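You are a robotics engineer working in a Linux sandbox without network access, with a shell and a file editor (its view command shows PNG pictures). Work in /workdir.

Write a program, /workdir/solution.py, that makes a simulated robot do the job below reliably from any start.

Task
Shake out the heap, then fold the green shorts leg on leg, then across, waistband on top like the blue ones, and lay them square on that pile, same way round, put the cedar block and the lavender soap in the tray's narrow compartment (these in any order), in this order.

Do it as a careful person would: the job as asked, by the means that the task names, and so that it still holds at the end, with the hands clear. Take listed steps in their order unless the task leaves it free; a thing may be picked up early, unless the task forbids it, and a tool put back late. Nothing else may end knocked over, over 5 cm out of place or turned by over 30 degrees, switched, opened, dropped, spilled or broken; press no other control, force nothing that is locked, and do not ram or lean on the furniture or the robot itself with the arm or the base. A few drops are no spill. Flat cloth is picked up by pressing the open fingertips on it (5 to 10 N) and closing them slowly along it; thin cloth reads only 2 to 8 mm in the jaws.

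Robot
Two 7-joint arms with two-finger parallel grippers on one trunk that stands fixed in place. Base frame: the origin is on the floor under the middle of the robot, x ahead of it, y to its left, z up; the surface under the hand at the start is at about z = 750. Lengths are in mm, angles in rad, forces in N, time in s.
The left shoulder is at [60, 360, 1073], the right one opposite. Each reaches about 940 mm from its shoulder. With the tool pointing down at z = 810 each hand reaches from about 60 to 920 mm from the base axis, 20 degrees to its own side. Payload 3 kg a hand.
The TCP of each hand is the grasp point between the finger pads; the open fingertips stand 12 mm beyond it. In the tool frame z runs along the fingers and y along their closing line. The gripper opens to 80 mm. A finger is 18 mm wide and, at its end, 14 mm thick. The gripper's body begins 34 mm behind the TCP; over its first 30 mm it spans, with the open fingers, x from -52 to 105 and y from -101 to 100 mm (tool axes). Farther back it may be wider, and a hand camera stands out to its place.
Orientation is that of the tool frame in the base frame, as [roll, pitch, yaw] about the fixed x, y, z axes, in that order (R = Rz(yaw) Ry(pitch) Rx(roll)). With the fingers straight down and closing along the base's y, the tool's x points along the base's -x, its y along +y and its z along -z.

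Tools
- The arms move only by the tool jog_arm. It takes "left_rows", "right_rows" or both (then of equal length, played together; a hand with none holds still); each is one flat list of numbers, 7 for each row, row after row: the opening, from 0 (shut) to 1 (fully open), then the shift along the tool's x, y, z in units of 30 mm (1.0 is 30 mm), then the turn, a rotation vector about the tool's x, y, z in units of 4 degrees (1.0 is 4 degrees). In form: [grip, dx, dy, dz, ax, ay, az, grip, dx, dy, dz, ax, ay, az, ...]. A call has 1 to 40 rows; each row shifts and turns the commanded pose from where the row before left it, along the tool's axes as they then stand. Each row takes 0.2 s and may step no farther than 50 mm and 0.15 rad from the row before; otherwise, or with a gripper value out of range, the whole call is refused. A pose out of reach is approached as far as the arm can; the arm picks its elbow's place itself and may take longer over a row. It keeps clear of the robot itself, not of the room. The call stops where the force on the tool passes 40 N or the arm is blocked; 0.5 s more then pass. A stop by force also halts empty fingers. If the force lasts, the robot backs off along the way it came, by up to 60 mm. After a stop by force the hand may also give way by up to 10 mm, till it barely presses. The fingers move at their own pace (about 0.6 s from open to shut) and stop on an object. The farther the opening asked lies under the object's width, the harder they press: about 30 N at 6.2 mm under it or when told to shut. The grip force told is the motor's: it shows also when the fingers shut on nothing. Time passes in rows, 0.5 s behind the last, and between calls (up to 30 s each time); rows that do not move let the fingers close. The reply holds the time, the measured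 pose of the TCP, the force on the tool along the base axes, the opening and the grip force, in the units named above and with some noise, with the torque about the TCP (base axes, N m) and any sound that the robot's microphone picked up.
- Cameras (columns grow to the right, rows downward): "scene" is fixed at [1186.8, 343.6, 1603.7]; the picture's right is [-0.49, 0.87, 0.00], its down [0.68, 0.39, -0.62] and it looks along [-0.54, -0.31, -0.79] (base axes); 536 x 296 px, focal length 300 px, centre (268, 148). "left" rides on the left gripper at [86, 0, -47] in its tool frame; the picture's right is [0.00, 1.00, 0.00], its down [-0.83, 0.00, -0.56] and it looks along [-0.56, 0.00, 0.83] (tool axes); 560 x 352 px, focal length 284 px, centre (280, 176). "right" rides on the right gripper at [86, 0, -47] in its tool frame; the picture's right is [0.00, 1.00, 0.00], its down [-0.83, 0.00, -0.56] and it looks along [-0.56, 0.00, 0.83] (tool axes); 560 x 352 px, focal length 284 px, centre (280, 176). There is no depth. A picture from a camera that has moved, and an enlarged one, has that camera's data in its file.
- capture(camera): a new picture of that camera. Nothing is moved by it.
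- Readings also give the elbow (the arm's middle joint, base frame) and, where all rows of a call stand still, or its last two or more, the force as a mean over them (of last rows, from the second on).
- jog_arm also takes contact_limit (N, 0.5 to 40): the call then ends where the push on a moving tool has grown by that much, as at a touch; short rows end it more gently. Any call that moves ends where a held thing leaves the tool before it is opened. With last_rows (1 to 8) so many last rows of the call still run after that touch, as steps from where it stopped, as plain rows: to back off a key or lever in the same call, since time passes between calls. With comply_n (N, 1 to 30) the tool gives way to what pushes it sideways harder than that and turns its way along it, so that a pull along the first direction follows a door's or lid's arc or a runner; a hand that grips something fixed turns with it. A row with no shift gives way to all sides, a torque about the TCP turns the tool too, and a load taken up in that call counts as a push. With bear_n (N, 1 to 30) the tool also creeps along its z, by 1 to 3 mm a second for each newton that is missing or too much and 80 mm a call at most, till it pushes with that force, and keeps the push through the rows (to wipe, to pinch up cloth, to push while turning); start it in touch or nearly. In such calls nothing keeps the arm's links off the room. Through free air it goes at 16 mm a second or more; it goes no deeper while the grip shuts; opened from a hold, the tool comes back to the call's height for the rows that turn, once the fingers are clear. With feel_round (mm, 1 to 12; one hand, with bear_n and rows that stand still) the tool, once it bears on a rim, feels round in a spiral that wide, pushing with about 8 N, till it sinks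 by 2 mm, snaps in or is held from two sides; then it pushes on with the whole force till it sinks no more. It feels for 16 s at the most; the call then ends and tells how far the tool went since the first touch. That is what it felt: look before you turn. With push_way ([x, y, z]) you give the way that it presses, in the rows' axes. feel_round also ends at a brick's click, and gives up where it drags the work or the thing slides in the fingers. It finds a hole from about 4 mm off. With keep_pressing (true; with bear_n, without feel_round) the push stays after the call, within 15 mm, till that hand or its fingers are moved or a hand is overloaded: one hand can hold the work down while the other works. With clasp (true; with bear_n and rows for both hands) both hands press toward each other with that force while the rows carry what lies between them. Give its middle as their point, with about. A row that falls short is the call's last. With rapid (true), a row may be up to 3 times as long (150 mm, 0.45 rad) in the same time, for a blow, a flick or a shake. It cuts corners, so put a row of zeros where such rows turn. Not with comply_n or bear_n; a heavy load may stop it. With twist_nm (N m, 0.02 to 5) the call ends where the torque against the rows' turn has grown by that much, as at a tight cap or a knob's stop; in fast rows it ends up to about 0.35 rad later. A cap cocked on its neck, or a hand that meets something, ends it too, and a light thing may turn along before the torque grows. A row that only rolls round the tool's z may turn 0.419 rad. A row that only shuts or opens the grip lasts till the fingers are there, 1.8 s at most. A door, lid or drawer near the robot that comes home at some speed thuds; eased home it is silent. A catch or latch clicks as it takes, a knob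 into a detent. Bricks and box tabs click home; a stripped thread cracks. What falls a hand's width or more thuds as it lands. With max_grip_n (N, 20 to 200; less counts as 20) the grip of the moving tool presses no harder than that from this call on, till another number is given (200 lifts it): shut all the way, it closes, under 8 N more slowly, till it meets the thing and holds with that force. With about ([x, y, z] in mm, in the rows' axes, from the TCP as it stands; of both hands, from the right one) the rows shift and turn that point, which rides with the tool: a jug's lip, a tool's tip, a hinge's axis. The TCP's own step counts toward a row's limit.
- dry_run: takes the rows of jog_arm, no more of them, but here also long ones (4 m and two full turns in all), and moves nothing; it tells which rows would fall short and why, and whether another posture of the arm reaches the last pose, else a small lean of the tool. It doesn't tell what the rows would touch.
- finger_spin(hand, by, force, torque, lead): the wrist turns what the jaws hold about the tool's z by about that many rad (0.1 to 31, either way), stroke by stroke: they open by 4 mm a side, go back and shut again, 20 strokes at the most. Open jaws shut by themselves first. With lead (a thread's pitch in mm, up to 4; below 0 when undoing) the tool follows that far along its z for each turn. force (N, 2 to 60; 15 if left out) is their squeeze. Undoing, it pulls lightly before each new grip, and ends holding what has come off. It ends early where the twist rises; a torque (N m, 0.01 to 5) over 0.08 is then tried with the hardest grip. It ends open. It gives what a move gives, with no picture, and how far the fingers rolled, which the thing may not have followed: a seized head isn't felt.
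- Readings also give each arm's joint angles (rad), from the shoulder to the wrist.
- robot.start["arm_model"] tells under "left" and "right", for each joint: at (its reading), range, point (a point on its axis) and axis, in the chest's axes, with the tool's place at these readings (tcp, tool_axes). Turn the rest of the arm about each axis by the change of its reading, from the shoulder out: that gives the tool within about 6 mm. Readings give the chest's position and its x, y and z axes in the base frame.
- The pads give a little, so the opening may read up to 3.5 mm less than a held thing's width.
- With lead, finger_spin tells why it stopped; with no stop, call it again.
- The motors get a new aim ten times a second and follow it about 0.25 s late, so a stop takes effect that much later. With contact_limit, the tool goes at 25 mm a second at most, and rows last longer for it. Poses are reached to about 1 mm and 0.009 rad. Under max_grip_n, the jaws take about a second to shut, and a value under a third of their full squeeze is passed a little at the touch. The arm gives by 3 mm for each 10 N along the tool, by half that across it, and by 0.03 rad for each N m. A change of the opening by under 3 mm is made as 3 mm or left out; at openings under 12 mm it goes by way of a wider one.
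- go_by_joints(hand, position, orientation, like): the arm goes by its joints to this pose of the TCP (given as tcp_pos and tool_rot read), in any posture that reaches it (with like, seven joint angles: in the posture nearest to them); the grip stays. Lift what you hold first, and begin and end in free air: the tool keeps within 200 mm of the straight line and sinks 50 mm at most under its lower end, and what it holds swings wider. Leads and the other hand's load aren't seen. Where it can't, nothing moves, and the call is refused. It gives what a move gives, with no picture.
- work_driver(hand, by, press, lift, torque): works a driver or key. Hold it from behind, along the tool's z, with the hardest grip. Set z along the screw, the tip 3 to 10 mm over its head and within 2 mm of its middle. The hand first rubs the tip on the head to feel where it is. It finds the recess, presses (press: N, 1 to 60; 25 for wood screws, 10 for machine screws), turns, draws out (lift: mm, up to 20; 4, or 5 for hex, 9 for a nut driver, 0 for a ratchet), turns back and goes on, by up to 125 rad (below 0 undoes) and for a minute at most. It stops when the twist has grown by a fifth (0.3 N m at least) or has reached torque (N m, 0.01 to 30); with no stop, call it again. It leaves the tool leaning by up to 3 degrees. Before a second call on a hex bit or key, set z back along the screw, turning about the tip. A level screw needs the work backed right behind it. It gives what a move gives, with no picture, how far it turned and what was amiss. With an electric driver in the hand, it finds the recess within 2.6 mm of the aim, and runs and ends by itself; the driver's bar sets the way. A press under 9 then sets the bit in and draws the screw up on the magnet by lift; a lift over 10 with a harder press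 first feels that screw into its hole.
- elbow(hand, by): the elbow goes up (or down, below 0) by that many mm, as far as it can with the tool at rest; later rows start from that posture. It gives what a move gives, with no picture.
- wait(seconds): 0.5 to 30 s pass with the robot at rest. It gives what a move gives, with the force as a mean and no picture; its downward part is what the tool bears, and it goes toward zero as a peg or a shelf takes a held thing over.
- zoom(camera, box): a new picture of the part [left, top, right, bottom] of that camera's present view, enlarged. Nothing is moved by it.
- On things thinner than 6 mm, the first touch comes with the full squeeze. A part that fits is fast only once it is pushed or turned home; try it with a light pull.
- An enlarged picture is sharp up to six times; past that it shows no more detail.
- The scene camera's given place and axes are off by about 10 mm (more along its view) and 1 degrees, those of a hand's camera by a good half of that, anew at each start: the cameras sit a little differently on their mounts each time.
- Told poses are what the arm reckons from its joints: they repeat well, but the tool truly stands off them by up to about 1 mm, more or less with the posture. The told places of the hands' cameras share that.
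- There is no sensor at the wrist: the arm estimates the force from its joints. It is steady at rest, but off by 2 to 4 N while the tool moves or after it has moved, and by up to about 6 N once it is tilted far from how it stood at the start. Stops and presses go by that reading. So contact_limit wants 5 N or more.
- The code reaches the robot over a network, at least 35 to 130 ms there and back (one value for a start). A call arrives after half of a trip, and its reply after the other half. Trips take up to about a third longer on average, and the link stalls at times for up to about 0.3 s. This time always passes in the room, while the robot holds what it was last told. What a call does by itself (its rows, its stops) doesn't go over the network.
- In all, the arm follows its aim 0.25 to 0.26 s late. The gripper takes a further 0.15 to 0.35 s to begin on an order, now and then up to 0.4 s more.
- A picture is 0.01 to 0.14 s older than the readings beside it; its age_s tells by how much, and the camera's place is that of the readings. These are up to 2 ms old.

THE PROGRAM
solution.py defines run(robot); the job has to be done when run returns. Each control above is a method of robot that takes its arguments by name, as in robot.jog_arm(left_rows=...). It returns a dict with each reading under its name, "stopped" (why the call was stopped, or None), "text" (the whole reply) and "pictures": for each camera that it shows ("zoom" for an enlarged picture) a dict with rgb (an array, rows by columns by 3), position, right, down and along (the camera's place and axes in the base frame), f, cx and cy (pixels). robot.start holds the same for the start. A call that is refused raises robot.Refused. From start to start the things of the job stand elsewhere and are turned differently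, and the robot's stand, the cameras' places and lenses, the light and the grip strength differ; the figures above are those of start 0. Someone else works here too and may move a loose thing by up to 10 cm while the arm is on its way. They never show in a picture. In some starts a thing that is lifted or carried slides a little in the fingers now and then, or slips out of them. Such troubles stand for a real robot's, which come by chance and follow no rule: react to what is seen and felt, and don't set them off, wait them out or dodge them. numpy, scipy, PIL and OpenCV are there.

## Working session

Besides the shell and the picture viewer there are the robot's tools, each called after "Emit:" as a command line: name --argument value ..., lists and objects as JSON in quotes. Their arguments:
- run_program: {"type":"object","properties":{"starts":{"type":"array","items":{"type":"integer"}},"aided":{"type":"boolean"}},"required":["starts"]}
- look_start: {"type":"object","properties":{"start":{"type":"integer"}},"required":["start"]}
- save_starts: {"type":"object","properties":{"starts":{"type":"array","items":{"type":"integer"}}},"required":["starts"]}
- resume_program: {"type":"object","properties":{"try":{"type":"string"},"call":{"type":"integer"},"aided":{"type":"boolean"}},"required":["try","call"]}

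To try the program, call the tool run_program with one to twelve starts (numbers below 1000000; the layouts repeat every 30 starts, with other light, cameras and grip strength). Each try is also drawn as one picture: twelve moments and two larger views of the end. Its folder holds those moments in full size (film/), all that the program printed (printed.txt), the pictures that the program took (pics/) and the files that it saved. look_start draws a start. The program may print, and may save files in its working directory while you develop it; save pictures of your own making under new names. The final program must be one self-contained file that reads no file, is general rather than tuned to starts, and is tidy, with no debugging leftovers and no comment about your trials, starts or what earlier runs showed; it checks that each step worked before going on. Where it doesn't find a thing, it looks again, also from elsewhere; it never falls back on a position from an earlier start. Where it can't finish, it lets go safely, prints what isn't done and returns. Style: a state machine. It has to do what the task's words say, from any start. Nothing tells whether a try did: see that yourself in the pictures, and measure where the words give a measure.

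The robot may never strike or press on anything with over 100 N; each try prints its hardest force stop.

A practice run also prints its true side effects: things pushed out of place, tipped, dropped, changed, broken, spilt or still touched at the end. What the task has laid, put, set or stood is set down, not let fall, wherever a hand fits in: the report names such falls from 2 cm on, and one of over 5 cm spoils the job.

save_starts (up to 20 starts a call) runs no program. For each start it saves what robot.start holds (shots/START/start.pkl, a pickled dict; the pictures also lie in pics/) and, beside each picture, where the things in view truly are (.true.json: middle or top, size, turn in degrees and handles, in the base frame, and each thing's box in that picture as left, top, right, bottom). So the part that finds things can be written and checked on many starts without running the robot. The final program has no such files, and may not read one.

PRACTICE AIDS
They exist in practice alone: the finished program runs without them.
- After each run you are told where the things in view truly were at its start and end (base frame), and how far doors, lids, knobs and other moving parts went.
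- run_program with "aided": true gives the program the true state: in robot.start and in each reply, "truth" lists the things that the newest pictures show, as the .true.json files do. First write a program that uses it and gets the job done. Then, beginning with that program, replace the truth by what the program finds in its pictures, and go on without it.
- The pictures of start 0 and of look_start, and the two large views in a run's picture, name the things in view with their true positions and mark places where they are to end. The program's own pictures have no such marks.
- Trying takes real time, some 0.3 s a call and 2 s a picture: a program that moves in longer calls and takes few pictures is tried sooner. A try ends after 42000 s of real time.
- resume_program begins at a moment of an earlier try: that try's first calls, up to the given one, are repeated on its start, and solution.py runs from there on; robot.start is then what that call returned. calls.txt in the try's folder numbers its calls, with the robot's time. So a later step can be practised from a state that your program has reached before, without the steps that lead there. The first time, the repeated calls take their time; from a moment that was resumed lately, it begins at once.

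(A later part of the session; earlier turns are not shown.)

```bash
cd /workdir; ls; ls dev runs; cat dev/mk.sh; cat dev/core.py
```

```text
__pycache__
dev
pics
runs
shots
solution.py
start0
dev:
cal.py
chain.py
chopt.py
chopt2.py
col.npz
col.py
col2.py
core.py
dbg.py
e1.py
e2.py
e3.py
e4.py
e5.py
lib0.py
m0.png
m1.png
m2.png
mk.sh
mock.py
mont.py
show.py
t.py
t2.py
t3.py
tcal.py
tile.py
troom.py
v.png
v1.py
v2.py
v3.py
v4.py
vis.py

runs:
002_start1
004_start0
005_start0
005_start1
005_start2
005_start3
006_start0
006_start1
006_start11
006_start12
006_start14
006_start16
006_start2
006_start3
006_start4
006_start6
006_start7
006_start9
007_start1
008_start0
008_start10
008_start11
008_start13
008_start17
008_start2
008_start23
008_start26
008_start29
008_start3
008_start5
008_start8
#!/bin/bash
cd /workdir; cat "$@" > solution.py; python3 -m py_compile solution.py
import cv2
import numpy as np
from scipy import ndimage, optimize
from scipy.spatial.transform import Rotation

HANDS = ("left", "right")
SIDE = {"left": 1.0, "right": -1.0}
OTHER = {"left": "right", "right": "left"}
SHOULDER = {"left": np.array([60.0, 360.0, 1073.0]), "right": np.array([60.0, -360.0, 1073.0])}
TABLE_Z = 750.0
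TIP = 12.0                 # the fingertips stand this far beyond the TCP
WRIST_BACK = 207.0         # from the TCP back to the wrist, along the tool
WRIST_OFFSET = 88.0        # from the tool's axis to the wrist's centre
WRIST_REACH = 695.0        # shoulder to wrist centre, with a margin
WRIST_NEAR = 275.0         # the same with the elbow folded
CAMERA_AT = np.array([86.0, 0.0, -47.0])
CAMERA_AXES = np.array([[0.0, 1.0, 0.0], [-0.8268, 0.0, -0.5625], [-0.5625, 0.0, 0.8268]]).T
UP = np.array([0.0, 0.0, 1.0])
UPRIGHT = np.zeros(2)

TRAY = np.array([340.0, 440.0, 24.0])
TRAY_FLOOR = 6.0
NARROW_AT = 169.0          # from the tray's middle to that of its narrow compartment
PILE_Z = TABLE_Z + 36.0
FOLDED = np.array([265.0, 285.0])
BLOCKS = {"cedar block": ("cedar", (70.0, 40.0, 22.0)), "lavender soap": ("soap", (66.0, 42.0, 24.0))}


# ---------------------------------------------------------------- geometry

def unit(v):
    v = np.asarray(v, float)
    return v / max(np.linalg.norm(v), 1e-9)


def heading(v):
    return float(np.degrees(np.arctan2(v[1], v[0])))


def direction(degrees):
    return np.array([np.cos(np.radians(degrees)), np.sin(np.radians(degrees))])


def wrap(degrees, period=360.0):
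    return (degrees + period / 2) % period - period / 2


def left_of(v):
    return np.array([-v[1], v[0]])


def at(xy, z):
    return np.array([xy[0], xy[1], z], float)


def turn(axis, degrees):
    return Rotation.from_rotvec(unit(axis) * np.radians(degrees)).as_matrix()


def down(yaw):
    """Fingers down. At yaw 0 they close along y and the camera is on the robot's side."""
    return turn(UP, yaw) @ np.diag([-1.0, 1.0, -1.0])


def tip_toward(rot, way, degrees):
    """Swings the fingers toward a level direction."""
    return turn([way[1], -way[0], 0.0], degrees) @ rot


def wrist_state(hand, pos, rot):
    """Distance from the shoulder to the wrist's centre, and the roll of the last joint."""
    back = SHOULDER[hand] - (pos - WRIST_BACK * rot[:, 2])
    inward = unit(back - rot[:, 2] * (back @ rot[:, 2]))
    roll = np.degrees(np.arctan2(-np.cross(inward, rot[:, 0]) @ rot[:, 2], inward @ rot[:, 0]))
    return np.linalg.norm(back - WRIST_OFFSET * inward), wrap(SIDE[hand] * roll + 45.0) - 45.0


def within_reach(hand, pos, rot):
    """The orientation, leaned outward or inward just as far as it takes to reach the position."""
    outward = unit((pos - SHOULDER[hand])[:2])
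    if wrist_state(hand, pos, rot)[0] < WRIST_NEAR:
        outward = -outward
    best = None
    for lean in np.arange(0.0, 71.0, 1.0):
        leaned = tip_toward(rot, outward, lean)
        stretch = wrist_state(hand, pos, leaned)[0]
        excess = max(stretch - WRIST_REACH, WRIST_NEAR - stretch)
        if excess <= 0.0:
            return leaned
        if best is None or excess < best[0]:
            best = excess, leaned
    return best[1]


def camera_pose(eye, target, yaw):
    """Tool pose that puts a hand's camera at the eye, looking at the target."""
    along = unit(np.asarray(target, float) - eye)
    right = at(direction(yaw + 90.0), 0.0)
    right = unit(right - along * (right @ along))
    rot = np.stack([right, np.cross(along, right), along], 1) @ CAMERA_AXES.T
    rot = Rotation.from_matrix(rot).as_matrix()
    return np.asarray(eye, float) - rot @ CAMERA_AT, rot


def project(pic, points):
    rel = np.asarray(points, float) - pic["position"]
    depth = np.maximum(rel @ pic["along"], 1.0)
    return np.stack([pic["cx"] + pic["f"] * (rel @ pic["right"]) / depth,
                     pic["cy"] + pic["f"] * (rel @ pic["down"]) / depth], -1)


def unproject(pic, pixels, z):
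    pixels = np.asarray(pixels, float)
    ray = ((pixels[..., :1] - pic["cx"]) * pic["right"]
           + (pixels[..., 1:] - pic["cy"]) * pic["down"]) / pic["f"] + pic["along"]
    return pic["position"] + ray * ((z - pic["position"][2]) / ray[..., 2:])


# ---------------------------------------------------------------- the arms

class Way:
    """A waypoint of one hand. What is left out stays as it was."""

    def __init__(self, pos=None, yaw=None, tilt=None, grip=None):
        self.pos, self.yaw, self.tilt, self.grip = pos, yaw, tilt, grip


def tilt_toward(way, degrees):
    """A tilt: the level vector toward which the fingers swing, as long as the angle."""
    return unit(way[:2]) * degrees


def orientation(yaw, tilt):
    angle = np.linalg.norm(tilt)
    return tip_toward(down(yaw), tilt, angle) if angle > 1e-6 else down(yaw)


def yaw_and_tilt(hand, pos, rot):
    """Splits an orientation into a tilt and the yaw on the wrist's own side of its limits."""
    angle = np.degrees(np.arccos(np.clip(-rot[2, 2], -1.0, 1.0)))
    tilt = tilt_toward(rot[:2, 2], angle)
    upright = tip_toward(rot, tilt, -angle) if angle > 1e-6 else rot
    return wrist_yaw(hand, pos, heading(-upright[:2, 0])), tilt


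def wrist_yaw(hand, pos, yaw):
    middle = heading(pos - SHOULDER[hand]) - 45.0 * SIDE[hand]
    return middle + wrap(yaw - middle)


class Arms:
    """Both arms, moved through waypoints in the base frame."""

    def __init__(self, robot):
        self.robot = robot
        self.last = robot.start
        self.grip = {h: self.gap(h) / 80.0 if self.gap(h) > 15.0 else 0.0 for h in HANDS}
        self.grip = {h: min(g, 1.0) for h, g in self.grip.items()}
        self.aim = {h: (self.pos(h), self.rot(h)) for h in HANDS}
        self.wish = {h: yaw_and_tilt(h, *self.aim[h]) for h in HANDS}

    def pos(self, hand):
        return np.array(self.last[hand + "_tcp_pos"], float)

    def rot(self, hand):
        return Rotation.from_euler("xyz", self.last[hand + "_tool_rot"]).as_matrix()

    def gap(self, hand):
        return float(self.last[hand + "_finger_gap"])

    def force(self, hand):
        return np.array(self.last[hand + "_force"], float)

    def call(self, name, **arguments):
        reply = getattr(self.robot, name)(**arguments)
        if "left_tcp_pos" in reply:
            self.last = reply
        return reply

    def picture(self, camera):
        return self.call("capture", camera=camera)["pictures"][camera]

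    def zoom(self, camera, box):
        return self.call("zoom", camera=camera, box=[int(v) for v in box])["pictures"]["zoom"]

    def rows(self, hand, track):
        pos, rot = self.aim[hand]
        rows = []
        for next_pos, next_rot, grip in track:
            shift = rot.T @ (next_pos - pos) / 30.0
            spin = Rotation.from_matrix(rot.T @ next_rot).as_rotvec() / np.radians(4.0)
            rows += [float(v) for v in (grip, *shift, *spin)]
            pos, rot = next_pos, next_rot
        return rows

    def play(self, tracks, **options):
        """Plays tracks of (position, orientation, grip). True if all hands got to their ends."""
        length = len(next(iter(tracks.values())))
        for first in range(0, length, 40):
            parts = {h: track[first:first + 40] for h, track in tracks.items()}
            reply = self.call("jog_arm", **{h + "_rows": self.rows(h, p) for h, p in parts.items()},
                              **options)
            arrived = not reply["stopped"]
            for hand, part in parts.items():
                pos, rot, self.grip[hand] = part[-1]
                there = (np.linalg.norm(self.pos(hand) - pos) < 12.0
                         and Rotation.from_matrix(rot.T @ self.rot(hand)).magnitude() < 0.08)
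                if there and not reply["stopped"] and "bear_n" not in options:
                    self.aim[hand] = pos, rot
                else:
                    self.aim[hand] = self.pos(hand), self.rot(hand)
                    if not there and "bear_n" not in options:
                        self.wish[hand] = yaw_and_tilt(hand, *self.aim[hand])
                        arrived = False
            if not arrived:
                return False
        return True

    def plan(self, ways, step, spin):
        state = {h: (self.aim[h][0], *self.wish[h], self.grip[h]) for h in ways}
        tracks = {h: [] for h in ways}
        for leg in zip(*ways.values()):
            goal = {h: tuple(old if new is None else new for old, new in
                             zip(state[h], (w.pos, w.yaw, w.tilt, w.grip))) for h, w in zip(ways, leg)}
            before = {h: tracks[h][-1][1] if tracks[h] else self.aim[h][1] for h in ways}
            count = max(max(np.linalg.norm(np.asarray(goal[h][0]) - state[h][0]) / step,
                            np.hypot(goal[h][1] - state[h][1],
                                     np.linalg.norm(goal[h][2] - state[h][2])) / spin)
                        for h in ways)
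            count = max(int(np.ceil(count - 1e-6)), 1)
            samples = {h: [self.sample(h, state[h], goal[h], (i + 1) / count) for i in range(count)]
                       for h in ways}
            for i in range(count):
                swing = max(np.degrees(Rotation.from_matrix(before[h].T @ samples[h][i][1]).magnitude())
                            for h in ways)
                pieces = max(int(np.ceil(swing / (spin + 0.3))), 1)
                for h in ways:
                    start = tracks[h][-1][0] if tracks[h] else self.aim[h][0]
                    pos, rot, grip = samples[h][i]
                    twist = Rotation.from_matrix(before[h].T @ rot).as_rotvec()
                    tracks[h] += [(start + (pos - start) * t,
                                   before[h] @ Rotation.from_rotvec(twist * t).as_matrix(), grip)
                                  for t in np.arange(1, pieces + 1) / pieces]
                    before[h] = rot
            state = goal
        for h in ways:
            self.wish[h] = state[h][1], np.asarray(state[h][2], float)
        return tracks

    @staticmethod
    def sample(hand, start, goal, t):
        pos, yaw, tilt = (a + (np.asarray(b, float) - a) * t for a, b in zip(start[:3], goal[:3]))
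        return pos, within_reach(hand, pos, orientation(yaw, tilt)), goal[3]

    def move(self, ways, step=48.0, hold=0, **options):
        """Moves the named hands together, each through its own list of waypoints."""
        ways = {h: w if isinstance(w, list) else [w] for h, w in ways.items()}
        longest = max(len(w) for w in ways.values())
        ways = {h: w + [Way()] * (longest - len(w)) for h, w in ways.items()}
        if step > 49.0:
            options["rapid"] = True
        tracks = self.plan(ways, step, 17.0 if step > 49.0 else 8.0)
        return self.play({h: t + t[-1:] * hold for h, t in tracks.items()}, **options)
```

```bash
cd /workdir; cat dev/vis.py; cat dev/cal.py; cat dev/dbg.py
```

```text
# ---------------------------------------------------------------- seeing

class Map:
    """A grid on a level plane; rows run along x, columns along y."""

    def __init__(self, x0, x1, y0, y1, cell):
        self.origin, self.cell = np.array([x0, y0], float), float(cell)
        self.xy = np.stack(np.meshgrid(np.arange(x0, x1, cell), np.arange(y0, y1, cell), indexing="ij"), -1)

    def view(self, pic, layer, z, outside=0.0):
        """A layer of the picture as it lies on the plane at height z."""
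        points = np.concatenate([self.xy, np.full(self.xy.shape[:2] + (1,), z)], -1)
        pixels = (project(pic, points) - 0.5).astype(np.float32)
        return cv2.remap(layer, pixels[..., 0], pixels[..., 1], cv2.INTER_LINEAR,
                         borderMode=cv2.BORDER_CONSTANT, borderValue=outside)

    def outline(self, mask):
        contours = cv2.findContours(mask.astype(np.uint8), cv2.RETR_EXTERNAL, cv2.CHAIN_APPROX_NONE)[0]
        return self.origin + max(contours, key=cv2.contourArea)[:, 0, ::-1] * self.cell

    def area(self, mask):
        return mask.sum() * self.cell ** 2

    def opened(self, mask, width):
        size = int(width / self.cell) | 1
        return cv2.morphologyEx(mask.astype(np.uint8), cv2.MORPH_OPEN, np.ones((size, size), np.uint8)) > 0


class Frame:
    """A place and a heading on the table."""

    def __init__(self, origin, yaw):
        self.origin, self.yaw = np.array(origin[:2], float), float(yaw)
        self.axes = np.stack([direction(yaw), direction(yaw + 90.0)])

    def world(self, local):
        return self.origin + np.asarray(local, float) @ self.axes

    def local(self, world):
        return (np.asarray(world, float)[..., :2] - self.origin) @ self.axes.T


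class Box(Frame):
    """A box that stands on the table; its size is along its heading, across it and up."""

    def __init__(self, origin, yaw, size):
        super().__init__(origin, yaw)
        self.size = np.array(size, float)

    def corners(self):
        return self.world(np.array([[1, 1], [-1, 1], [-1, -1], [1, -1]]) * self.size[:2] / 2)

    def distance(self, points):
        return np.linalg.norm(np.maximum(abs(self.local(points)) - self.size[:2] / 2, 0.0), axis=-1)


def colours(pic):
    """Log ratios green/red and green/blue, and log brightness, each relative to the grey table."""
    logs = np.log(cv2.GaussianBlur(pic["rgb"].astype(np.float32), (0, 0), 0.7) + 6.0)
    layers = np.dstack([logs[..., 1] - logs[..., 0], logs[..., 1] - logs[..., 2], logs[..., 1]])
    some = layers[::4, ::4].reshape(-1, 3)
    grey = some[(abs(some[:, 0] + 0.02) < 0.1) & (abs(some[:, 1] - 0.06) < 0.12) & (some[:, 2] > 4.4)]
    table = np.median(grey, 0) if len(grey) > 200 else np.array([-0.02, 0.07, 5.0])
    return layers - table.astype(np.float32)


def likeness(pic, stuff):
    """Above zero where the picture has that stuff's colour, in warm light or in cool."""
    red, blue, light = np.moveaxis(colours(pic), -1, 0)
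    green, warm = 0.6 * red + 0.4 * blue, blue - red
    tests = {"green": (green - 0.07, red + 0.01),
             "blue": (-warm - 0.17, -0.3 - light, 0.03 - green),
             "pine": (warm + 0.35 * light - 0.15,),
             "cedar": (warm - 0.27, -green - 0.025, light + 1.6),
             "soap": (-green - 0.08, -warm + 0.02, light + 1.1),
             "table": (0.38 - warm, light + 1.15)}
    return np.min(tests[stuff], 0)


def largest(mask):
    labels, count = ndimage.label(mask)
    if count == 0:
        return mask
    return labels == 1 + np.argmax(np.bincount(labels.ravel())[1:])


def coloured(grid, pic, stuff, z):
    return grid.opened(grid.view(pic, likeness(pic, stuff), z, -1.0) > 0, 5.0)


def cloth_mask(grid, pic, z):
    return ndimage.binary_fill_holes(largest(coloured(grid, pic, "green", z)))


def rectangle(points):
    """The smallest rectangle round the points, headed within 45 degrees of the base's x."""
    yaw = wrap(cv2.minAreaRect(points.astype(np.float32))[2], 90.0)
    frame = Frame([0.0, 0.0], yaw)
    low, high = frame.local(points).min(0), frame.local(points).max(0)
    return Box(frame.world((low + high) / 2), yaw, [*(high - low), 0.0])


def find_table(pic):
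    """The x of the table's near edge and the y of its left edge."""
    grid = Map(220, 900, -100, 760, 2)
    top = largest(grid.opened(coloured(grid, pic, "table", TABLE_Z), 30.0))
    if grid.area(top) < 1e5:
        return None
    near = np.percentile(np.argmax(top, 0)[top.sum(0) > 100], 25)
    left = np.percentile((top.shape[1] - np.argmax(top[:, ::-1], 1))[top.sum(1) > 100], 75)
    return grid.origin + np.array([near, left]) * grid.cell


def find_tray(pic, near):
    grid = Map(near + 4, near + 620, -820, 60, 1.5)
    z = TABLE_Z + TRAY[2]
    wood = grid.view(pic, likeness(pic, "pine"), z, -1.0) > 0
    filled = ndimage.binary_fill_holes(wood | coloured(grid, pic, "blue", z) | coloured(grid, pic, "green", z))
    tray = largest(grid.opened(filled, 8.0))
    for _ in range(2):
        if grid.area(tray) < 0.7 * TRAY[0] * TRAY[1]:
            return None
        whole = rectangle(grid.outline(largest(grid.opened(tray, 150.0))))
        tray &= whole.distance(grid.xy) < 4.0
    seen = rectangle(grid.outline(tray))
    if np.abs(seen.size[:2] - TRAY[:2]).max() > 22.0:
        return None
    return Box(seen.origin, seen.yaw, TRAY)


def find_pile(pic, tray):
    """The top pair's frame: at the corner of its waistband and its middle fold, x toward the waistband."""
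    grid = Map(tray.origin[0] - 220, tray.origin[0] + 220, tray.origin[1] - 270, tray.origin[1] + 270, 1)
    blue = largest(coloured(grid, pic, "blue", PILE_Z) & (tray.distance(grid.xy) == 0))
    if grid.area(blue) < 0.6 * FOLDED[0] * FOLDED[1]:
        return None
    seen = rectangle(grid.outline(blue))
    return Frame(seen.world(seen.size[:2] / 2), seen.yaw)


def find_block(pic, name, grid, allowed, floor=TABLE_Z):
    """Fits the block's box to each patch of its colour and returns the best fit, if it is good."""
    size = np.array(BLOCKS[name][1])
    labels, count = ndimage.label(coloured(grid, pic, BLOCKS[name][0], floor + size[2]) & allowed)
    ways = np.stack([direction(a) for a in range(0, 360, 10)], 1)
    eye, shrink = pic["position"][:2], 1.0 - size[2] / (pic["position"][2] - floor)
    best = (3.0, None)
    for patch in (labels == n + 1 for n in range(count)):
        if not 0.6 < grid.area(patch) / (size[0] * size[1]) < 2.6:
            continue
        outline = grid.outline(patch)
        extent = (outline @ ways).max(0)

        def misfit(pose):
            top = Box(pose[:2], pose[2], size).corners()
            return (np.vstack([top, eye + (top - eye) * shrink]) @ ways).max(0) - 1.0 - extent

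        for yaw in (0.0, 45.0, 90.0, 135.0):
            fit = optimize.least_squares(misfit, [*outline.mean(0), yaw], loss="soft_l1", f_scale=2.0)
            if np.std(fit.fun) + 0.4 * abs(np.mean(fit.fun)) < best[0]:
                best = np.std(fit.fun) + 0.4 * abs(np.mean(fit.fun)), Box(fit.x[:2], fit.x[2], size)
    return best[1]


def remounted(pic, error):
    """The picture with its camera shifted (mm) and turned (degrees) in the camera's own axes."""
    axes = np.stack([pic["right"], pic["down"], pic["along"]], 1).astype(float)
    turned = axes @ Rotation.from_rotvec(np.radians(error[3:])).as_matrix()
    return dict(pic, position=pic["position"] + axes @ error[:3],
                right=turned[:, 0], down=turned[:, 1], along=turned[:, 2])


def rays(pic, pixels):
    ways = unproject(pic, pixels, TABLE_Z) - pic["position"]
    return ways / np.linalg.norm(ways, axis=-1, keepdims=True)


def common_marks(first, second):
    """Pixels of the same marks in two pictures, matched in their views from above."""
    grid = Map(330, 960, -680, 380, 1.5)
    views, seen = [], True
    for pic in (first, second):
        light = np.log(pic["rgb"].astype(np.float32).mean(2) + 15.0)
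        clear = np.ones_like(light)
        clear[int(0.82 * len(clear)):] = 0.0
        view = grid.view(pic, light, TABLE_Z + 15.0)
        views.append(cv2.GaussianBlur(view, (0, 0), 1.0) - cv2.GaussianBlur(view, (0, 0), 6.0))
        seen = seen & (grid.view(pic, clear, TABLE_Z + 15.0) > 0.99)
    half, search = 10, 20
    seen = ndimage.binary_erosion(seen, np.ones((1, 2 * half + 15)))
    seen = ndimage.binary_erosion(seen, np.ones((2 * half + 15, 1)))
    seen[:half + search], seen[-half - search - 1:] = False, False
    seen[:, :half + search], seen[:, -half - search - 1:] = False, False
    spots = cv2.goodFeaturesToTrack(views[0], 250, 0.004, 9, mask=seen.astype(np.uint8), blockSize=9)
    pairs = []
    for col, row in [] if spots is None else spots[:, 0].astype(int):
        patch, field = (view[row - r:row + r + 1, col - r:col + r + 1]
                        for view, r in zip(views, (half, half + search)))
        score = cv2.matchTemplate(field, patch, cv2.TM_CCOEFF_NORMED)
        i, j = np.unravel_index(np.argmax(score), score.shape)
        if score[i, j] < 0.75 or min(i, j) < 3 or max(i, j) > 2 * search - 3:
            continue
        rivals = score.copy()
        rivals[i - 3:i + 4, j - 3:j + 4] = -1.0
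        if rivals.max() < score[i, j] - 0.06:
            peak = [k + 0.5 * (a - c) / (a - 2 * b + c) for k, (a, b, c) in
                    ((i, score[i - 1:i + 2, j]), (j, score[i, j - 1:j + 2]))]
            pairs.append([(row, col), np.add((row - search, col - search), peak)])
    xy = grid.origin + np.reshape(pairs, (-1, 2, 2)) * grid.cell
    points = np.concatenate([xy, np.full((len(xy), 2, 1), TABLE_Z + 15.0)], 2)
    return project(first, points[:, 0]), project(second, points[:, 1])


def mount_errors(views):
    """How each hand's camera sits off its told place: rays to the same mark have to meet."""
    links = [(a, b, *common_marks(views[a][1], views[b][1]))
             for a in range(len(views)) for b in range(a)]
    spread = np.tile([4.0, 4.0, 4.0, 0.5, 0.5, 0.5], 2)

    def misfit(errors):
        pics = [remounted(pic, errors.reshape(2, 6)[HANDS.index(hand)]) for hand, pic in views]
        misses = [errors / spread]
        for a, b, here, there in links:
            normal = np.cross(rays(pics[a], here), rays(pics[b], there))
            normal /= np.maximum(np.linalg.norm(normal, axis=1, keepdims=True), 0.05)
            misses.append(normal @ (pics[a]["position"] - pics[b]["position"]))
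        return np.concatenate(misses)

    errors = np.zeros(12)
    for scale in (5.0, 1.0):
        errors = optimize.least_squares(misfit, errors, loss="cauchy", f_scale=scale, x_scale=spread).x
    return dict(zip(HANDS, errors.reshape(2, 6)))

import time as _time, pickle as _pickle
_T0=_time.time(); _LOG=open('log.txt','w'); _DATA=[]
def dlog(*a):
    print(*a,file=_LOG,flush=True)
_call=Arms.call
def _logged(self,name,**k):
    r=_call(self,name,**k)
    self.n=getattr(self,'n',0)+1
    extra=[l for l in r['text'].split('\n') if not l.startswith(('left_','right_','chest','clock','left joints','right joints','pictures'))]
    t=truth(r) or {}
    if name in('capture','zoom'):
        for c,p in r['pictures'].items():
            _pickle.dump({'pic':p,'cam':k['camera'],'truth':r.get('truth'),'tcp':{h:(self.pos(h),self.rot(h),self.gap(h)) for h in HANDS},'tag':getattr(self,'tag','')},open(f'p{self.n:03d}.pkl','wb'))
        dlog(f"[{self.n}] {name} {k['camera']} {getattr(self,'tag','')}")
    else:
        f=lambda v:' '.join(f'{x:.0f}' for x in v)
        dlog(f"[{self.n} {r.get('clock',0):.1f}s {_time.time()-_T0:.0f}r] {getattr(self,'tag','')} "+' '.join(f"{h[0].upper()}({f(self.pos(h))}) g{self.gap(h)} f({f(self.force(h))})" for h in HANDS),'|',' / '.join(f(c) for c in t.get('own_corners',[])+[t.get('neck',[])]),t.get('lies_open',''),t.get('top_z',''),' '.join(extra)[:400])
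    return r
Arms.call=_logged
def truth(r,name='green shorts'):
    for x in r.get('truth') or []:
        if x['name']==name: return x
def variant(robot,n):
    return int(abs(robot.start['left_tcp_pos'][0]*10+robot.start['right_tcp_pos'][1]*30))%n
```

```bash
cd /workdir; cat dev/e3.py; cat dev/e4.py; cat dev/e5.py; cat dev/show.py; cat dev/v2.py; cat dev/mock.py
```

```text
def grasp_pose(hand, xy, closing, yaw_now, freedom=0.15):
    best=None
    for off in (0,10,-10,20,-20,30,-30,45,-45,60,-60,75,-75,90):
        for flip in (90,-90):
            yaw=wrist_yaw(hand,at(xy,0),closing+off+flip)
            for lean in (0,8,-8,15,-15,22,-22,30,-30,35,-35):
                if lean>15: continue
                tilt=direction(yaw)*lean
                pos=at(xy,TABLE_Z+TIP); rot=orientation(yaw,tilt)
                s,roll=wrist_state(hand,pos,rot)
                if s>WRIST_REACH or not -195<roll<105: continue
                cost=abs(off)*freedom*4+abs(lean)+abs(yaw-yaw_now)*0.1
                if best is None or cost<best[0]: best=cost,yaw,tilt
    return best and best[1:]

def pinch(A,grasps,opening,n):
    """grasps: hand -> (xy,yaw,tilt)"""
    ways={}
    for h,(xy,yaw,tilt) in grasps.items():
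        z=orientation(yaw,tilt)[:,2]; tip=at(xy,TABLE_Z+4+9*np.hypot(*z[:2]))
        ways[h]=[Way(tip-z*TIP+UP*100,yaw,tilt,opening)]
    A.move(ways,step=90)
    A.move({h:Way(w[0].pos-UP*95) for h,w in ways.items()},step=32)
    A.play({h:[(*A.aim[h],opening)]*3+[(*A.aim[h],g) for g in np.linspace(opening,0,n+1)[1:]] for h in grasps},bear_n=7)
    if A.last['stopped']:
        A.play({h:[(*A.aim[h],0.)]*2 for h in grasps})

def shake(A,hands,d,n=2):
    tr={}
    for h in hands:
        p,R=A.aim[h]; tr[h]=[(p+d,R,0),(p+d,R,0),(p,R,0),(p,R,0)]*n
    A.play(tr,rapid=True)

GRID=Map(250,1130,-350,620,2)
def find_tip(A,h):
    pic=A.picture(h); m=cloth_mask(GRID,pic,TABLE_Z+8)
    P=GRID.xy[m]; s=P[:,1]*SIDE[h]; top=np.percentile(s,99.9)
    t=P[s>=top].mean(0); near=P[np.linalg.norm(P-t,axis=1)<60]
    u=unit(t-near.mean(0)); near=P[np.linalg.norm(P-t,axis=1)<35]
    g=t-unit(t-near.mean(0))*22
    dlog('tip',h,t.round(),g.round(),round(heading(u)))
    return g,heading(u)

def looks(A,tag):
    A.tag=tag
    A.move({'left':[Way(A.aim['left'][0]+UP*90),Way([620,450,1200],-90,np.zeros(2),1.)],'right':[Way(A.aim['right'][0]+UP*90),Way([600,-130,1200],90,np.zeros(2),1.)]},step=100)
    A.picture('left');A.picture('right');A.picture('scene')
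    p,R=camera_pose(np.array([620,150,1280.]),[620,150,750],-90); yaw,tilt=yaw_and_tilt('left',p,R)
    A.move({'left':Way(p,yaw,tilt),'right':Way([500,-330,1100])},step=100)
    A.picture('left')
    for b in ([120,0,400,176],[160,130,440,306]): A.zoom('left',b)

def mock_setup(r):
    r.truth[0]['own_corners']=[[400,-100,751],[400,450,751],[790,0,751],[790,380,751]]; r.truth[0]['neck']=[790,190,751]

def run(robot):
    A=Arms(robot); v=variant(robot,12); Z=np.zeros(2); n=(2,4,6)[v%3]
    dlog('variant',v)
    A.tag='start'
    A.move({'left':Way([540,330,1080],-90),'right':Way([500,-260,1080],90)},step=100)
    h='left'; count=3 if v%2 else 4
    for i in range(count):
        A.tag=f'hand{i}'
        g,u=find_tip(A,h)
        c=np.clip(wrap(u+90,180),-35,35)
        pinch(A,{h:(g,*grasp_pose(h,g,c,-90*SIDE[h]))},0.75,n)
        t=truth(A.last)
        if t: dlog('NEAREST',np.linalg.norm(np.array(t['own_corners'])-A.pos(h),axis=1).round(),A.gap(h))
        if i==count-1: break
        o=OTHER[h]; s=SIDE[h]
        y0=-20 if h=='left' else 170
        if i: A.move({o:Way(grip=1.)})
        A.move({h:[Way(A.aim[h][0]+UP*120),Way([500,y0,1460],-90*s,Z)],o:[Way(),Way([500,-260 if o=='right' else 420,1080],90*s,Z)]},step=75)
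        shake(A,[h],np.array([0,0,-100.]),1)
        A.move({h:[Way([500,y0+20*s,1380]),Way([500,y0+330*s,1090])]})
        h=o
    A.tag='HH'
    A.move({'left':[Way(A.aim['left'][0]+UP*100),Way([700,430,1290],-90,Z),Way([760,470,1290])],'right':[Way(A.aim['right'][0]+UP*30),Way([700,-100,1290],90,Z),Way([760,-130,1290])]},step=60)
    shake(A,HANDS,np.array([-100.,0,0]),2)
    A.picture('scene')
    A.move({'left':[Way([760,470,1230]),Way([350,470,820])],'right':[Way([760,-130,1230]),Way([350,-130,820])]})
    A.move({k:Way(grip=.8) for k in HANDS})
    looks(A,'lookHH')
    t=truth(A.last); C=np.array(t['own_corners'])[:,:2]; N=np.array(t['neck'][:2])
    W=sorted(C[2:],key=lambda p:-p[1]); gr={}
    if np.linalg.norm(W[0]-W[1])<220: return
    body=np.array(t['centre'][:2])
    for k,w in zip(HANDS,W):
        e=unit(N-w); d=left_of(e); d*=np.sign(d@(body-N)); g=w+e*28+d*8
        p=grasp_pose(k,g,heading(d),-90*SIDE[k])
        if p is None: dlog('unreachable',k,g); return
        gr[k]=(g,*p)
    dlog(gr); A.tag='WW'
    A.move({'left':Way([600,380,1050],-90,Z)},step=100)
    pinch(A,gr,0.7,n)
    yw={k:gr[k][1]-wrap(heading(W[0]-W[1])-90) for k in HANDS}
    half=168
    x0,x1=(830,380) if v//2%2 else (370,800)
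    A.move({k:[Way(A.aim[k][0]+UP*100),Way([(x0+600)/2,180+half*SIDE[k],1300],yw[k],Z)] for k in HANDS},step=60)
    shake(A,HANDS,np.array([-110.,0,0]),2)
    A.picture('scene')
    A.move({k:[Way([x0,180+half*SIDE[k],1280]),Way([x0,180+half*SIDE[k],1220]),Way([x1,180+half*SIDE[k],785])] for k in HANDS})
    A.move({k:Way(grip=.8) for k in HANDS})
    looks(A,'lookWW')

Z=np.zeros(2)
def pair(A,x,z,half,yc=180,lean=0.,yaw=90):
    return {h:Way([x,yc+half*SIDE[h],TABLE_Z+z],-yaw*SIDE[h],np.array([lean,0.])) for h in HANDS}
def path(A,pts,half,yc=180,**k):
    tr={h:[] for h in HANDS}
    for x,z,lean in pts:
        for h in HANDS:
            p=np.array([x,yc+half*SIDE[h],TABLE_Z+z]); tr[h].append((p,within_reach(h,p,orientation(-90*SIDE[h],np.array([lean,0.]))),0.))
    for h in HANDS: A.wish[h]=(-90*SIDE[h],np.array([pts[-1][2],0.]))
    return A.play(tr,**k)
def fling(A,half,L,v=0):
    pts=[(490,L+59,5),(612,L+54,12),(735,L+48,20),(706,L+13,25),(718,L-106,25)] if v==0 else [(490,L+59,5),(612,L+54,12),(735,L+48,20),(690,L-10,25),(660,L-110,25)]
    a=np.array(pts[-1]); b=np.array([385,30,25]); pts+=[tuple(a+(b-a)*(i+1)/7) for i in range(7)]
    path(A,pts,half,rapid=True)
def look(A,tag):
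    A.tag=tag
    A.move({'left':[Way(A.aim['left'][0]+UP*90),Way([480,190,1300],0,np.array([-12.,0]),1.)],'right':[Way(A.aim['right'][0]+UP*90),Way([480,-300,1100],90,Z,1.)]},step=100)
    A.picture('left');A.picture('scene')
    for b in ([70,0,350,176],[210,0,490,176],[70,130,350,306],[210,130,490,306]): A.zoom('left',b)
def mock_setup(r):
    from scipy.spatial.transform import Rotation
    for h,p in(('left',[715,344,1295]),('right',[714,18,1296])):
        p=np.array(p,float); R=within_reach(h,p,down(-90*SIDE[h])); p0,R0=r.cmd[h]
        for t in np.linspace(0,1,20): r.ik(h,p0+(p-p0)*t,within_reach(h,p0+(p-p0)*t,down(-90*SIDE[h]*t)))
        r.cmd[h]=(p,R); r.g[h]=0
    r.start.update({k:v for k,v in r.reply().items() if k!='pictures'})
def run(robot):
    A=Arms(robot); half=155; L=450; dlog(_time.ctime())
    A.tag='hang'; A.move(pair(A,367,L+64,half),step=40,hold=5); A.picture('scene')
    A.tag='fling0'; fling(A,half,L); A.picture('scene')
    A.tag='edge'; A.move({h:[a,b] for (h,a),b in zip(pair(A,400,L+40,half).items(),pair(A,300,L+30,half).values())},step=60,hold=3)
    A.move({h:[a,b,c] for (h,a),b,c in zip(pair(A,300,150,half).items(),pair(A,420,60,half).values(),pair(A,820,60,half).values())},step=48); A.picture('scene')
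    A.tag='hang'; A.move({h:[a,b] for (h,a),b in zip(pair(A,600,L+64,half).items(),pair(A,367,L+64,half).values())},step=50,hold=5); A.picture('scene')
    A.tag='fling1'; fling(A,half,L,1); A.picture('scene')
    A.move({k:Way(grip=.6) for k in HANDS})
    look(A,'look'); dlog(_time.ctime())

Z=np.zeros(2)
def view(hand,eye,target,yaw):
    p,R=camera_pose(np.array(eye,float),target,yaw); y,t=yaw_and_tilt(hand,p,R)
    return Way(p,yaw+wrap(y-yaw),t,1.)
def run(robot):
    A=Arms(robot)
    for i,(l,r) in enumerate([(([600,300,1200],[600,0,750],-90),([600,-520,1150],[600,-280,750],90)),
                (([720,130,1180],[560,20,750],-180),([740,-330,1150],[580,-330,750],180)),
                (([380,190,1330],[600,190,750],0),([470,-340,1200],[580,-340,750],0))]):
        A.tag=f'cal{i}'
        A.move({'left':view('left',*l),'right':view('right',*r)},step=100)
        A.picture('left'); A.picture('right')
    for b in ([100,0,380,176],[180,0,460,176],[100,130,380,306],[180,130,460,306]): A.zoom('right',b)
import sys,pickle,glob,os;sys.path.insert(0,'/workdir/dev')
from tile import tile
exec(open('/workdir/dev/core.py').read()); exec(open('/workdir/dev/vis.py').read())
def pics(run,tag='',cam=None):
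    out=[]
    for f in sorted(glob.glob(f'/workdir/runs/{run}/p[0-9]*.pkl')):
        d=pickle.load(open(f,'rb')); d['name']=run.split('start')[-1]+':'+os.path.basename(f)[1:4]+' '+d['tag']
        if d['tag'].startswith(tag) and (cam is None or d['cam']==cam): out.append(d)
    return out
def runs(n): return sorted([os.path.basename(r) for r in glob.glob(f'/workdir/runs/{n:03d}_start*')],key=lambda s:int(s.split('start')[1].split('_')[0]))
def shorts(d):
    for x in d['truth'] or []:
        if x['name']=='green shorts': return x
def draw(d,G=None,z=755,mask=False,marks=True):
    p=d['pic']; im=(G.view(p,p['rgb'],z) if G else p['rgb'])[...,::-1].copy()
    if mask and G:
        m=cloth_mask(G,p,z); cv2.drawContours(im,cv2.findContours(m.astype('u1'),cv2.RETR_LIST,cv2.CHAIN_APPROX_NONE)[0],-1,(0,0,255),1)
    t=shorts(d)
    if t and marks:
        for n,c in zip('HHWWN',t['own_corners']+[t['neck']]):
            uv=project(p,c)
            if G: uv=((unproject(p,uv,z)[:2]-G.origin)/G.cell)[::-1]
            if np.abs(uv).max()>1e4: continue
            u,v=uv.round().astype(int); cv2.circle(im,(u,v),2,(255,0,255),-1); cv2.putText(im,n,(u+3,v-3),0,.4,(255,255,0),1)
    cv2.putText(im,d['name']+(f" {t['lies_open']}" if t else ''),(3,12),0,.42,(0,255,255),1)
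    return im
import sys
exec(open('/workdir/dev/show.py').read())
run=sys.argv[1]; tag=sys.argv[2] if len(sys.argv)>2 else ''
ims=[draw(d) for d in pics(run,tag)]
ims=[cv2.resize(i,(640,int(640*i.shape[0]/i.shape[1])),interpolation=cv2.INTER_CUBIC) for i in ims]
tile(ims,'/workdir/dev/v.png',3)
import sys,pickle,numpy as np,cv2,json,os,importlib.util
from scipy.spatial.transform import Rotation as Rot
class Refused(Exception): pass
class Mock:
    Refused=Refused
    def __init__(s,start=1,render=None):
        s.start=pickle.load(open(f'/workdir/shots/{start}/start.pkl','rb')); s.m=s.start['arm_model']
        s.truth=json.load(open(f'/workdir/shots/{start}/pics/000_scene.true.json'))['things']; s.start['truth']=s.truth
        s.q={h:np.array(s.m[h]['at']) for h in s.m}; s.clock=0; s.g={h:80. for h in s.m}; s.render=render
        s.cmd={h:s.fk(h,s.q[h])[:2] for h in s.m}; s.n=0
    def fk(s,h,q):
        m=s.m[h]; R=np.eye(3); t=np.zeros(3); ax=[];pt=[]
        for i in range(7):
            a=np.array(m['axis'][i]); p=np.array(m['point'][i]); ax.append(R@a); pt.append(R@p+t)
            Q=Rot.from_rotvec(a/np.linalg.norm(a)*(q[i]-m['at'][i])).as_matrix(); t=t+R@(p-Q@p); R=R@Q
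        p=R@np.array(m['tcp'])+t; T=Rot.from_matrix(R@np.array(m['tool_axes']).T).as_matrix()
        J=np.array([np.r_[np.cross(a,p-b),a*300] for a,b in zip(ax,pt)]).T
        return p+[0,0,1073],T,J,pt
    def ik(s,h,p,R):
        q=s.q[h].copy(); lo,hi=np.array(s.m[h]['range']).T; lo=lo.copy(); lo[3]=0.55
        for it in range(25):
            P,T,J,_=s.fk(h,q); e=np.r_[p-P,Rot.from_matrix(R@T.T).as_rotvec()*300]
            if it>2 and np.abs(e).max()<.2: break
            Ji=J.T@np.linalg.inv(J@J.T+100*np.eye(6)); n=np.zeros(7); n[2]=-.05*q[2]*(it<3)
            q=np.clip(q+np.clip(Ji@e+(np.eye(7)-Ji@J)@n,-.2,.2),lo,hi)
        s.q[h]=q; return np.linalg.norm(e[:3]),np.linalg.norm(e[3:])/300
    def reply(s):
        r={'stopped':None,'text':'','pictures':{},'clock':s.clock,'truth':s.truth}
        for h in s.m:
            p,R=s.fk(h,s.q[h])[:2]
            r.update({h+'_tcp_pos':p.tolist(),h+'_tool_rot':Rot.from_matrix(R).as_euler('xyz').tolist(),h+'_finger_gap':round(max(s.g[h],4),1),h+'_force':[0,0,0],h+'_gripper_force':0,h+'_joint angles':s.q[h].tolist()})
        return r
    def jog_arm(s,left_rows=None,right_rows=None,**k):
        s.n+=1; rows={h:np.array(r).reshape(-1,7) for h,r in (('left',left_rows),('right',right_rows)) if r is not None}
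        n={len(r) for r in rows.values()}; assert len(n)==1; n=n.pop(); assert 1<=n<=40
        lim=3 if k.get('rapid') else 1; worst={}; near=1e9
        for i in range(n):
            for h,r in rows.items():
                g,d,w=r[i,0],r[i,1:4]*30,r[i,4:]*np.radians(4)
                assert 0<=g<=1 and np.linalg.norm(d)<=50*lim and np.linalg.norm(w)<=.15*lim,(h,i,g,d,w)
                p,R=s.cmd[h]; s.cmd[h]=(p+R@d,R@Rot.from_rotvec(w).as_matrix()); s.g[h]=g*80
                e=s.ik(h,*s.cmd[h])
                if e[0]>3 or e[1]>.03: worst[h]=(i,n,np.round(e,2),s.cmd[h][0].round(),s.q[h].round(2))
            near=min(near,s.clearance())
        if worst: print('call',s.n,'SHORT',worst)
        if near<15: print('call',s.n,'NEAR',round(near))
        for h in worst: s.cmd[h]=s.fk(h,s.q[h])[:2]
        s.clock+=n*.2+.6; return s.reply()
    def clearance(s):
        B={}
        for h in s.m:
            p,R,_,pt=s.fk(h,s.q[h]); pt=[x+[0,0,1073] for x in pt]
            b=[(pt[3]+(pt[4]-pt[3])*t,60) for t in np.linspace(0,1,6)]+[(p-R[:,2]*z,50) for z in (130,170,210,260)]+[(p+R@[0,y,-65],33) for y in (-70,-35,0,35,70)]+[(p+R@[80,0,-55],28),(p,10)]
            B[h]=(np.array([x[0] for x in b]),np.array([x[1] for x in b]))
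        return (np.linalg.norm(B['left'][0][:,None]-B['right'][0][None],axis=2)-B['left'][1][:,None]-B['right'][1][None]).min()
    def wait(s,seconds): s.n+=1; s.clock+=seconds; return s.reply()
    def cam(s,c):
        if c=='scene': return dict(s.start['pictures']['scene'])
        p,R=s.fk(c,s.q[c])[:2]
        return dict(position=p+R@[86,0,-47],right=R@[0,1,0],down=R@[-.8268,0,-.5625],along=R@[-.5625,0,.8268],f=283.5,cx=280.,cy=176.,rgb=np.zeros((352,560,3),np.uint8))
    def draw(s,pic):
        src=s.render(s) if s.render else s.start['pictures']['scene']
        H,W=pic['rgb'].shape[:2]; u,v=np.meshgrid(np.arange(W)+.5,np.arange(H)+.5)
        d=((u-pic['cx'])[...,None]*pic['right']+(v-pic['cy'])[...,None]*pic['down'])/pic['f']+pic['along']
        P=pic['position']+d*((750-pic['position'][2])/np.minimum(d[...,2:],-1e-3))-src['position']; z=np.maximum(P@src['along'],1)
        pic['rgb']=cv2.remap(src['rgb'],(src['cx']+src['f']*(P@src['right'])/z-.5).astype('f'),(src['cy']+src['f']*(P@src['down'])/z-.5).astype('f'),cv2.INTER_LINEAR)
        return pic
    def capture(s,camera):
        s.n+=1; r=s.reply(); r['pictures']={camera:s.draw(s.cam(camera))}; return r
    def zoom(s,camera,box):
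        s.n+=1; p=s.cam(camera); H,W=p['rgb'].shape[:2]; k=min(W/(box[2]-box[0]),H/(box[3]-box[1]))
        p['cx']=W/2+(p['cx']-(box[0]+box[2])/2)*k; p['cy']=H/2+(p['cy']-(box[1]+box[3])/2)*k; p['f']*=k
        r=s.reply(); r['pictures']={'zoom':s.draw(p)}; return r
def load_solution():
    os.makedirs('/tmp/mock',exist_ok=True); os.chdir('/tmp/mock')
    sp=importlib.util.spec_from_file_location('solution','/workdir/solution.py'); m=importlib.util.module_from_spec(sp); sp.loader.exec_module(m); return m
if __name__=='__main__':
    m=load_solution()
    for st in sys.argv[1:]:
        r=Mock(int(st))
        if hasattr(m,'mock_setup'): m.mock_setup(r)
        m.run(r); print('clock',r.clock,'calls',r.n)
```

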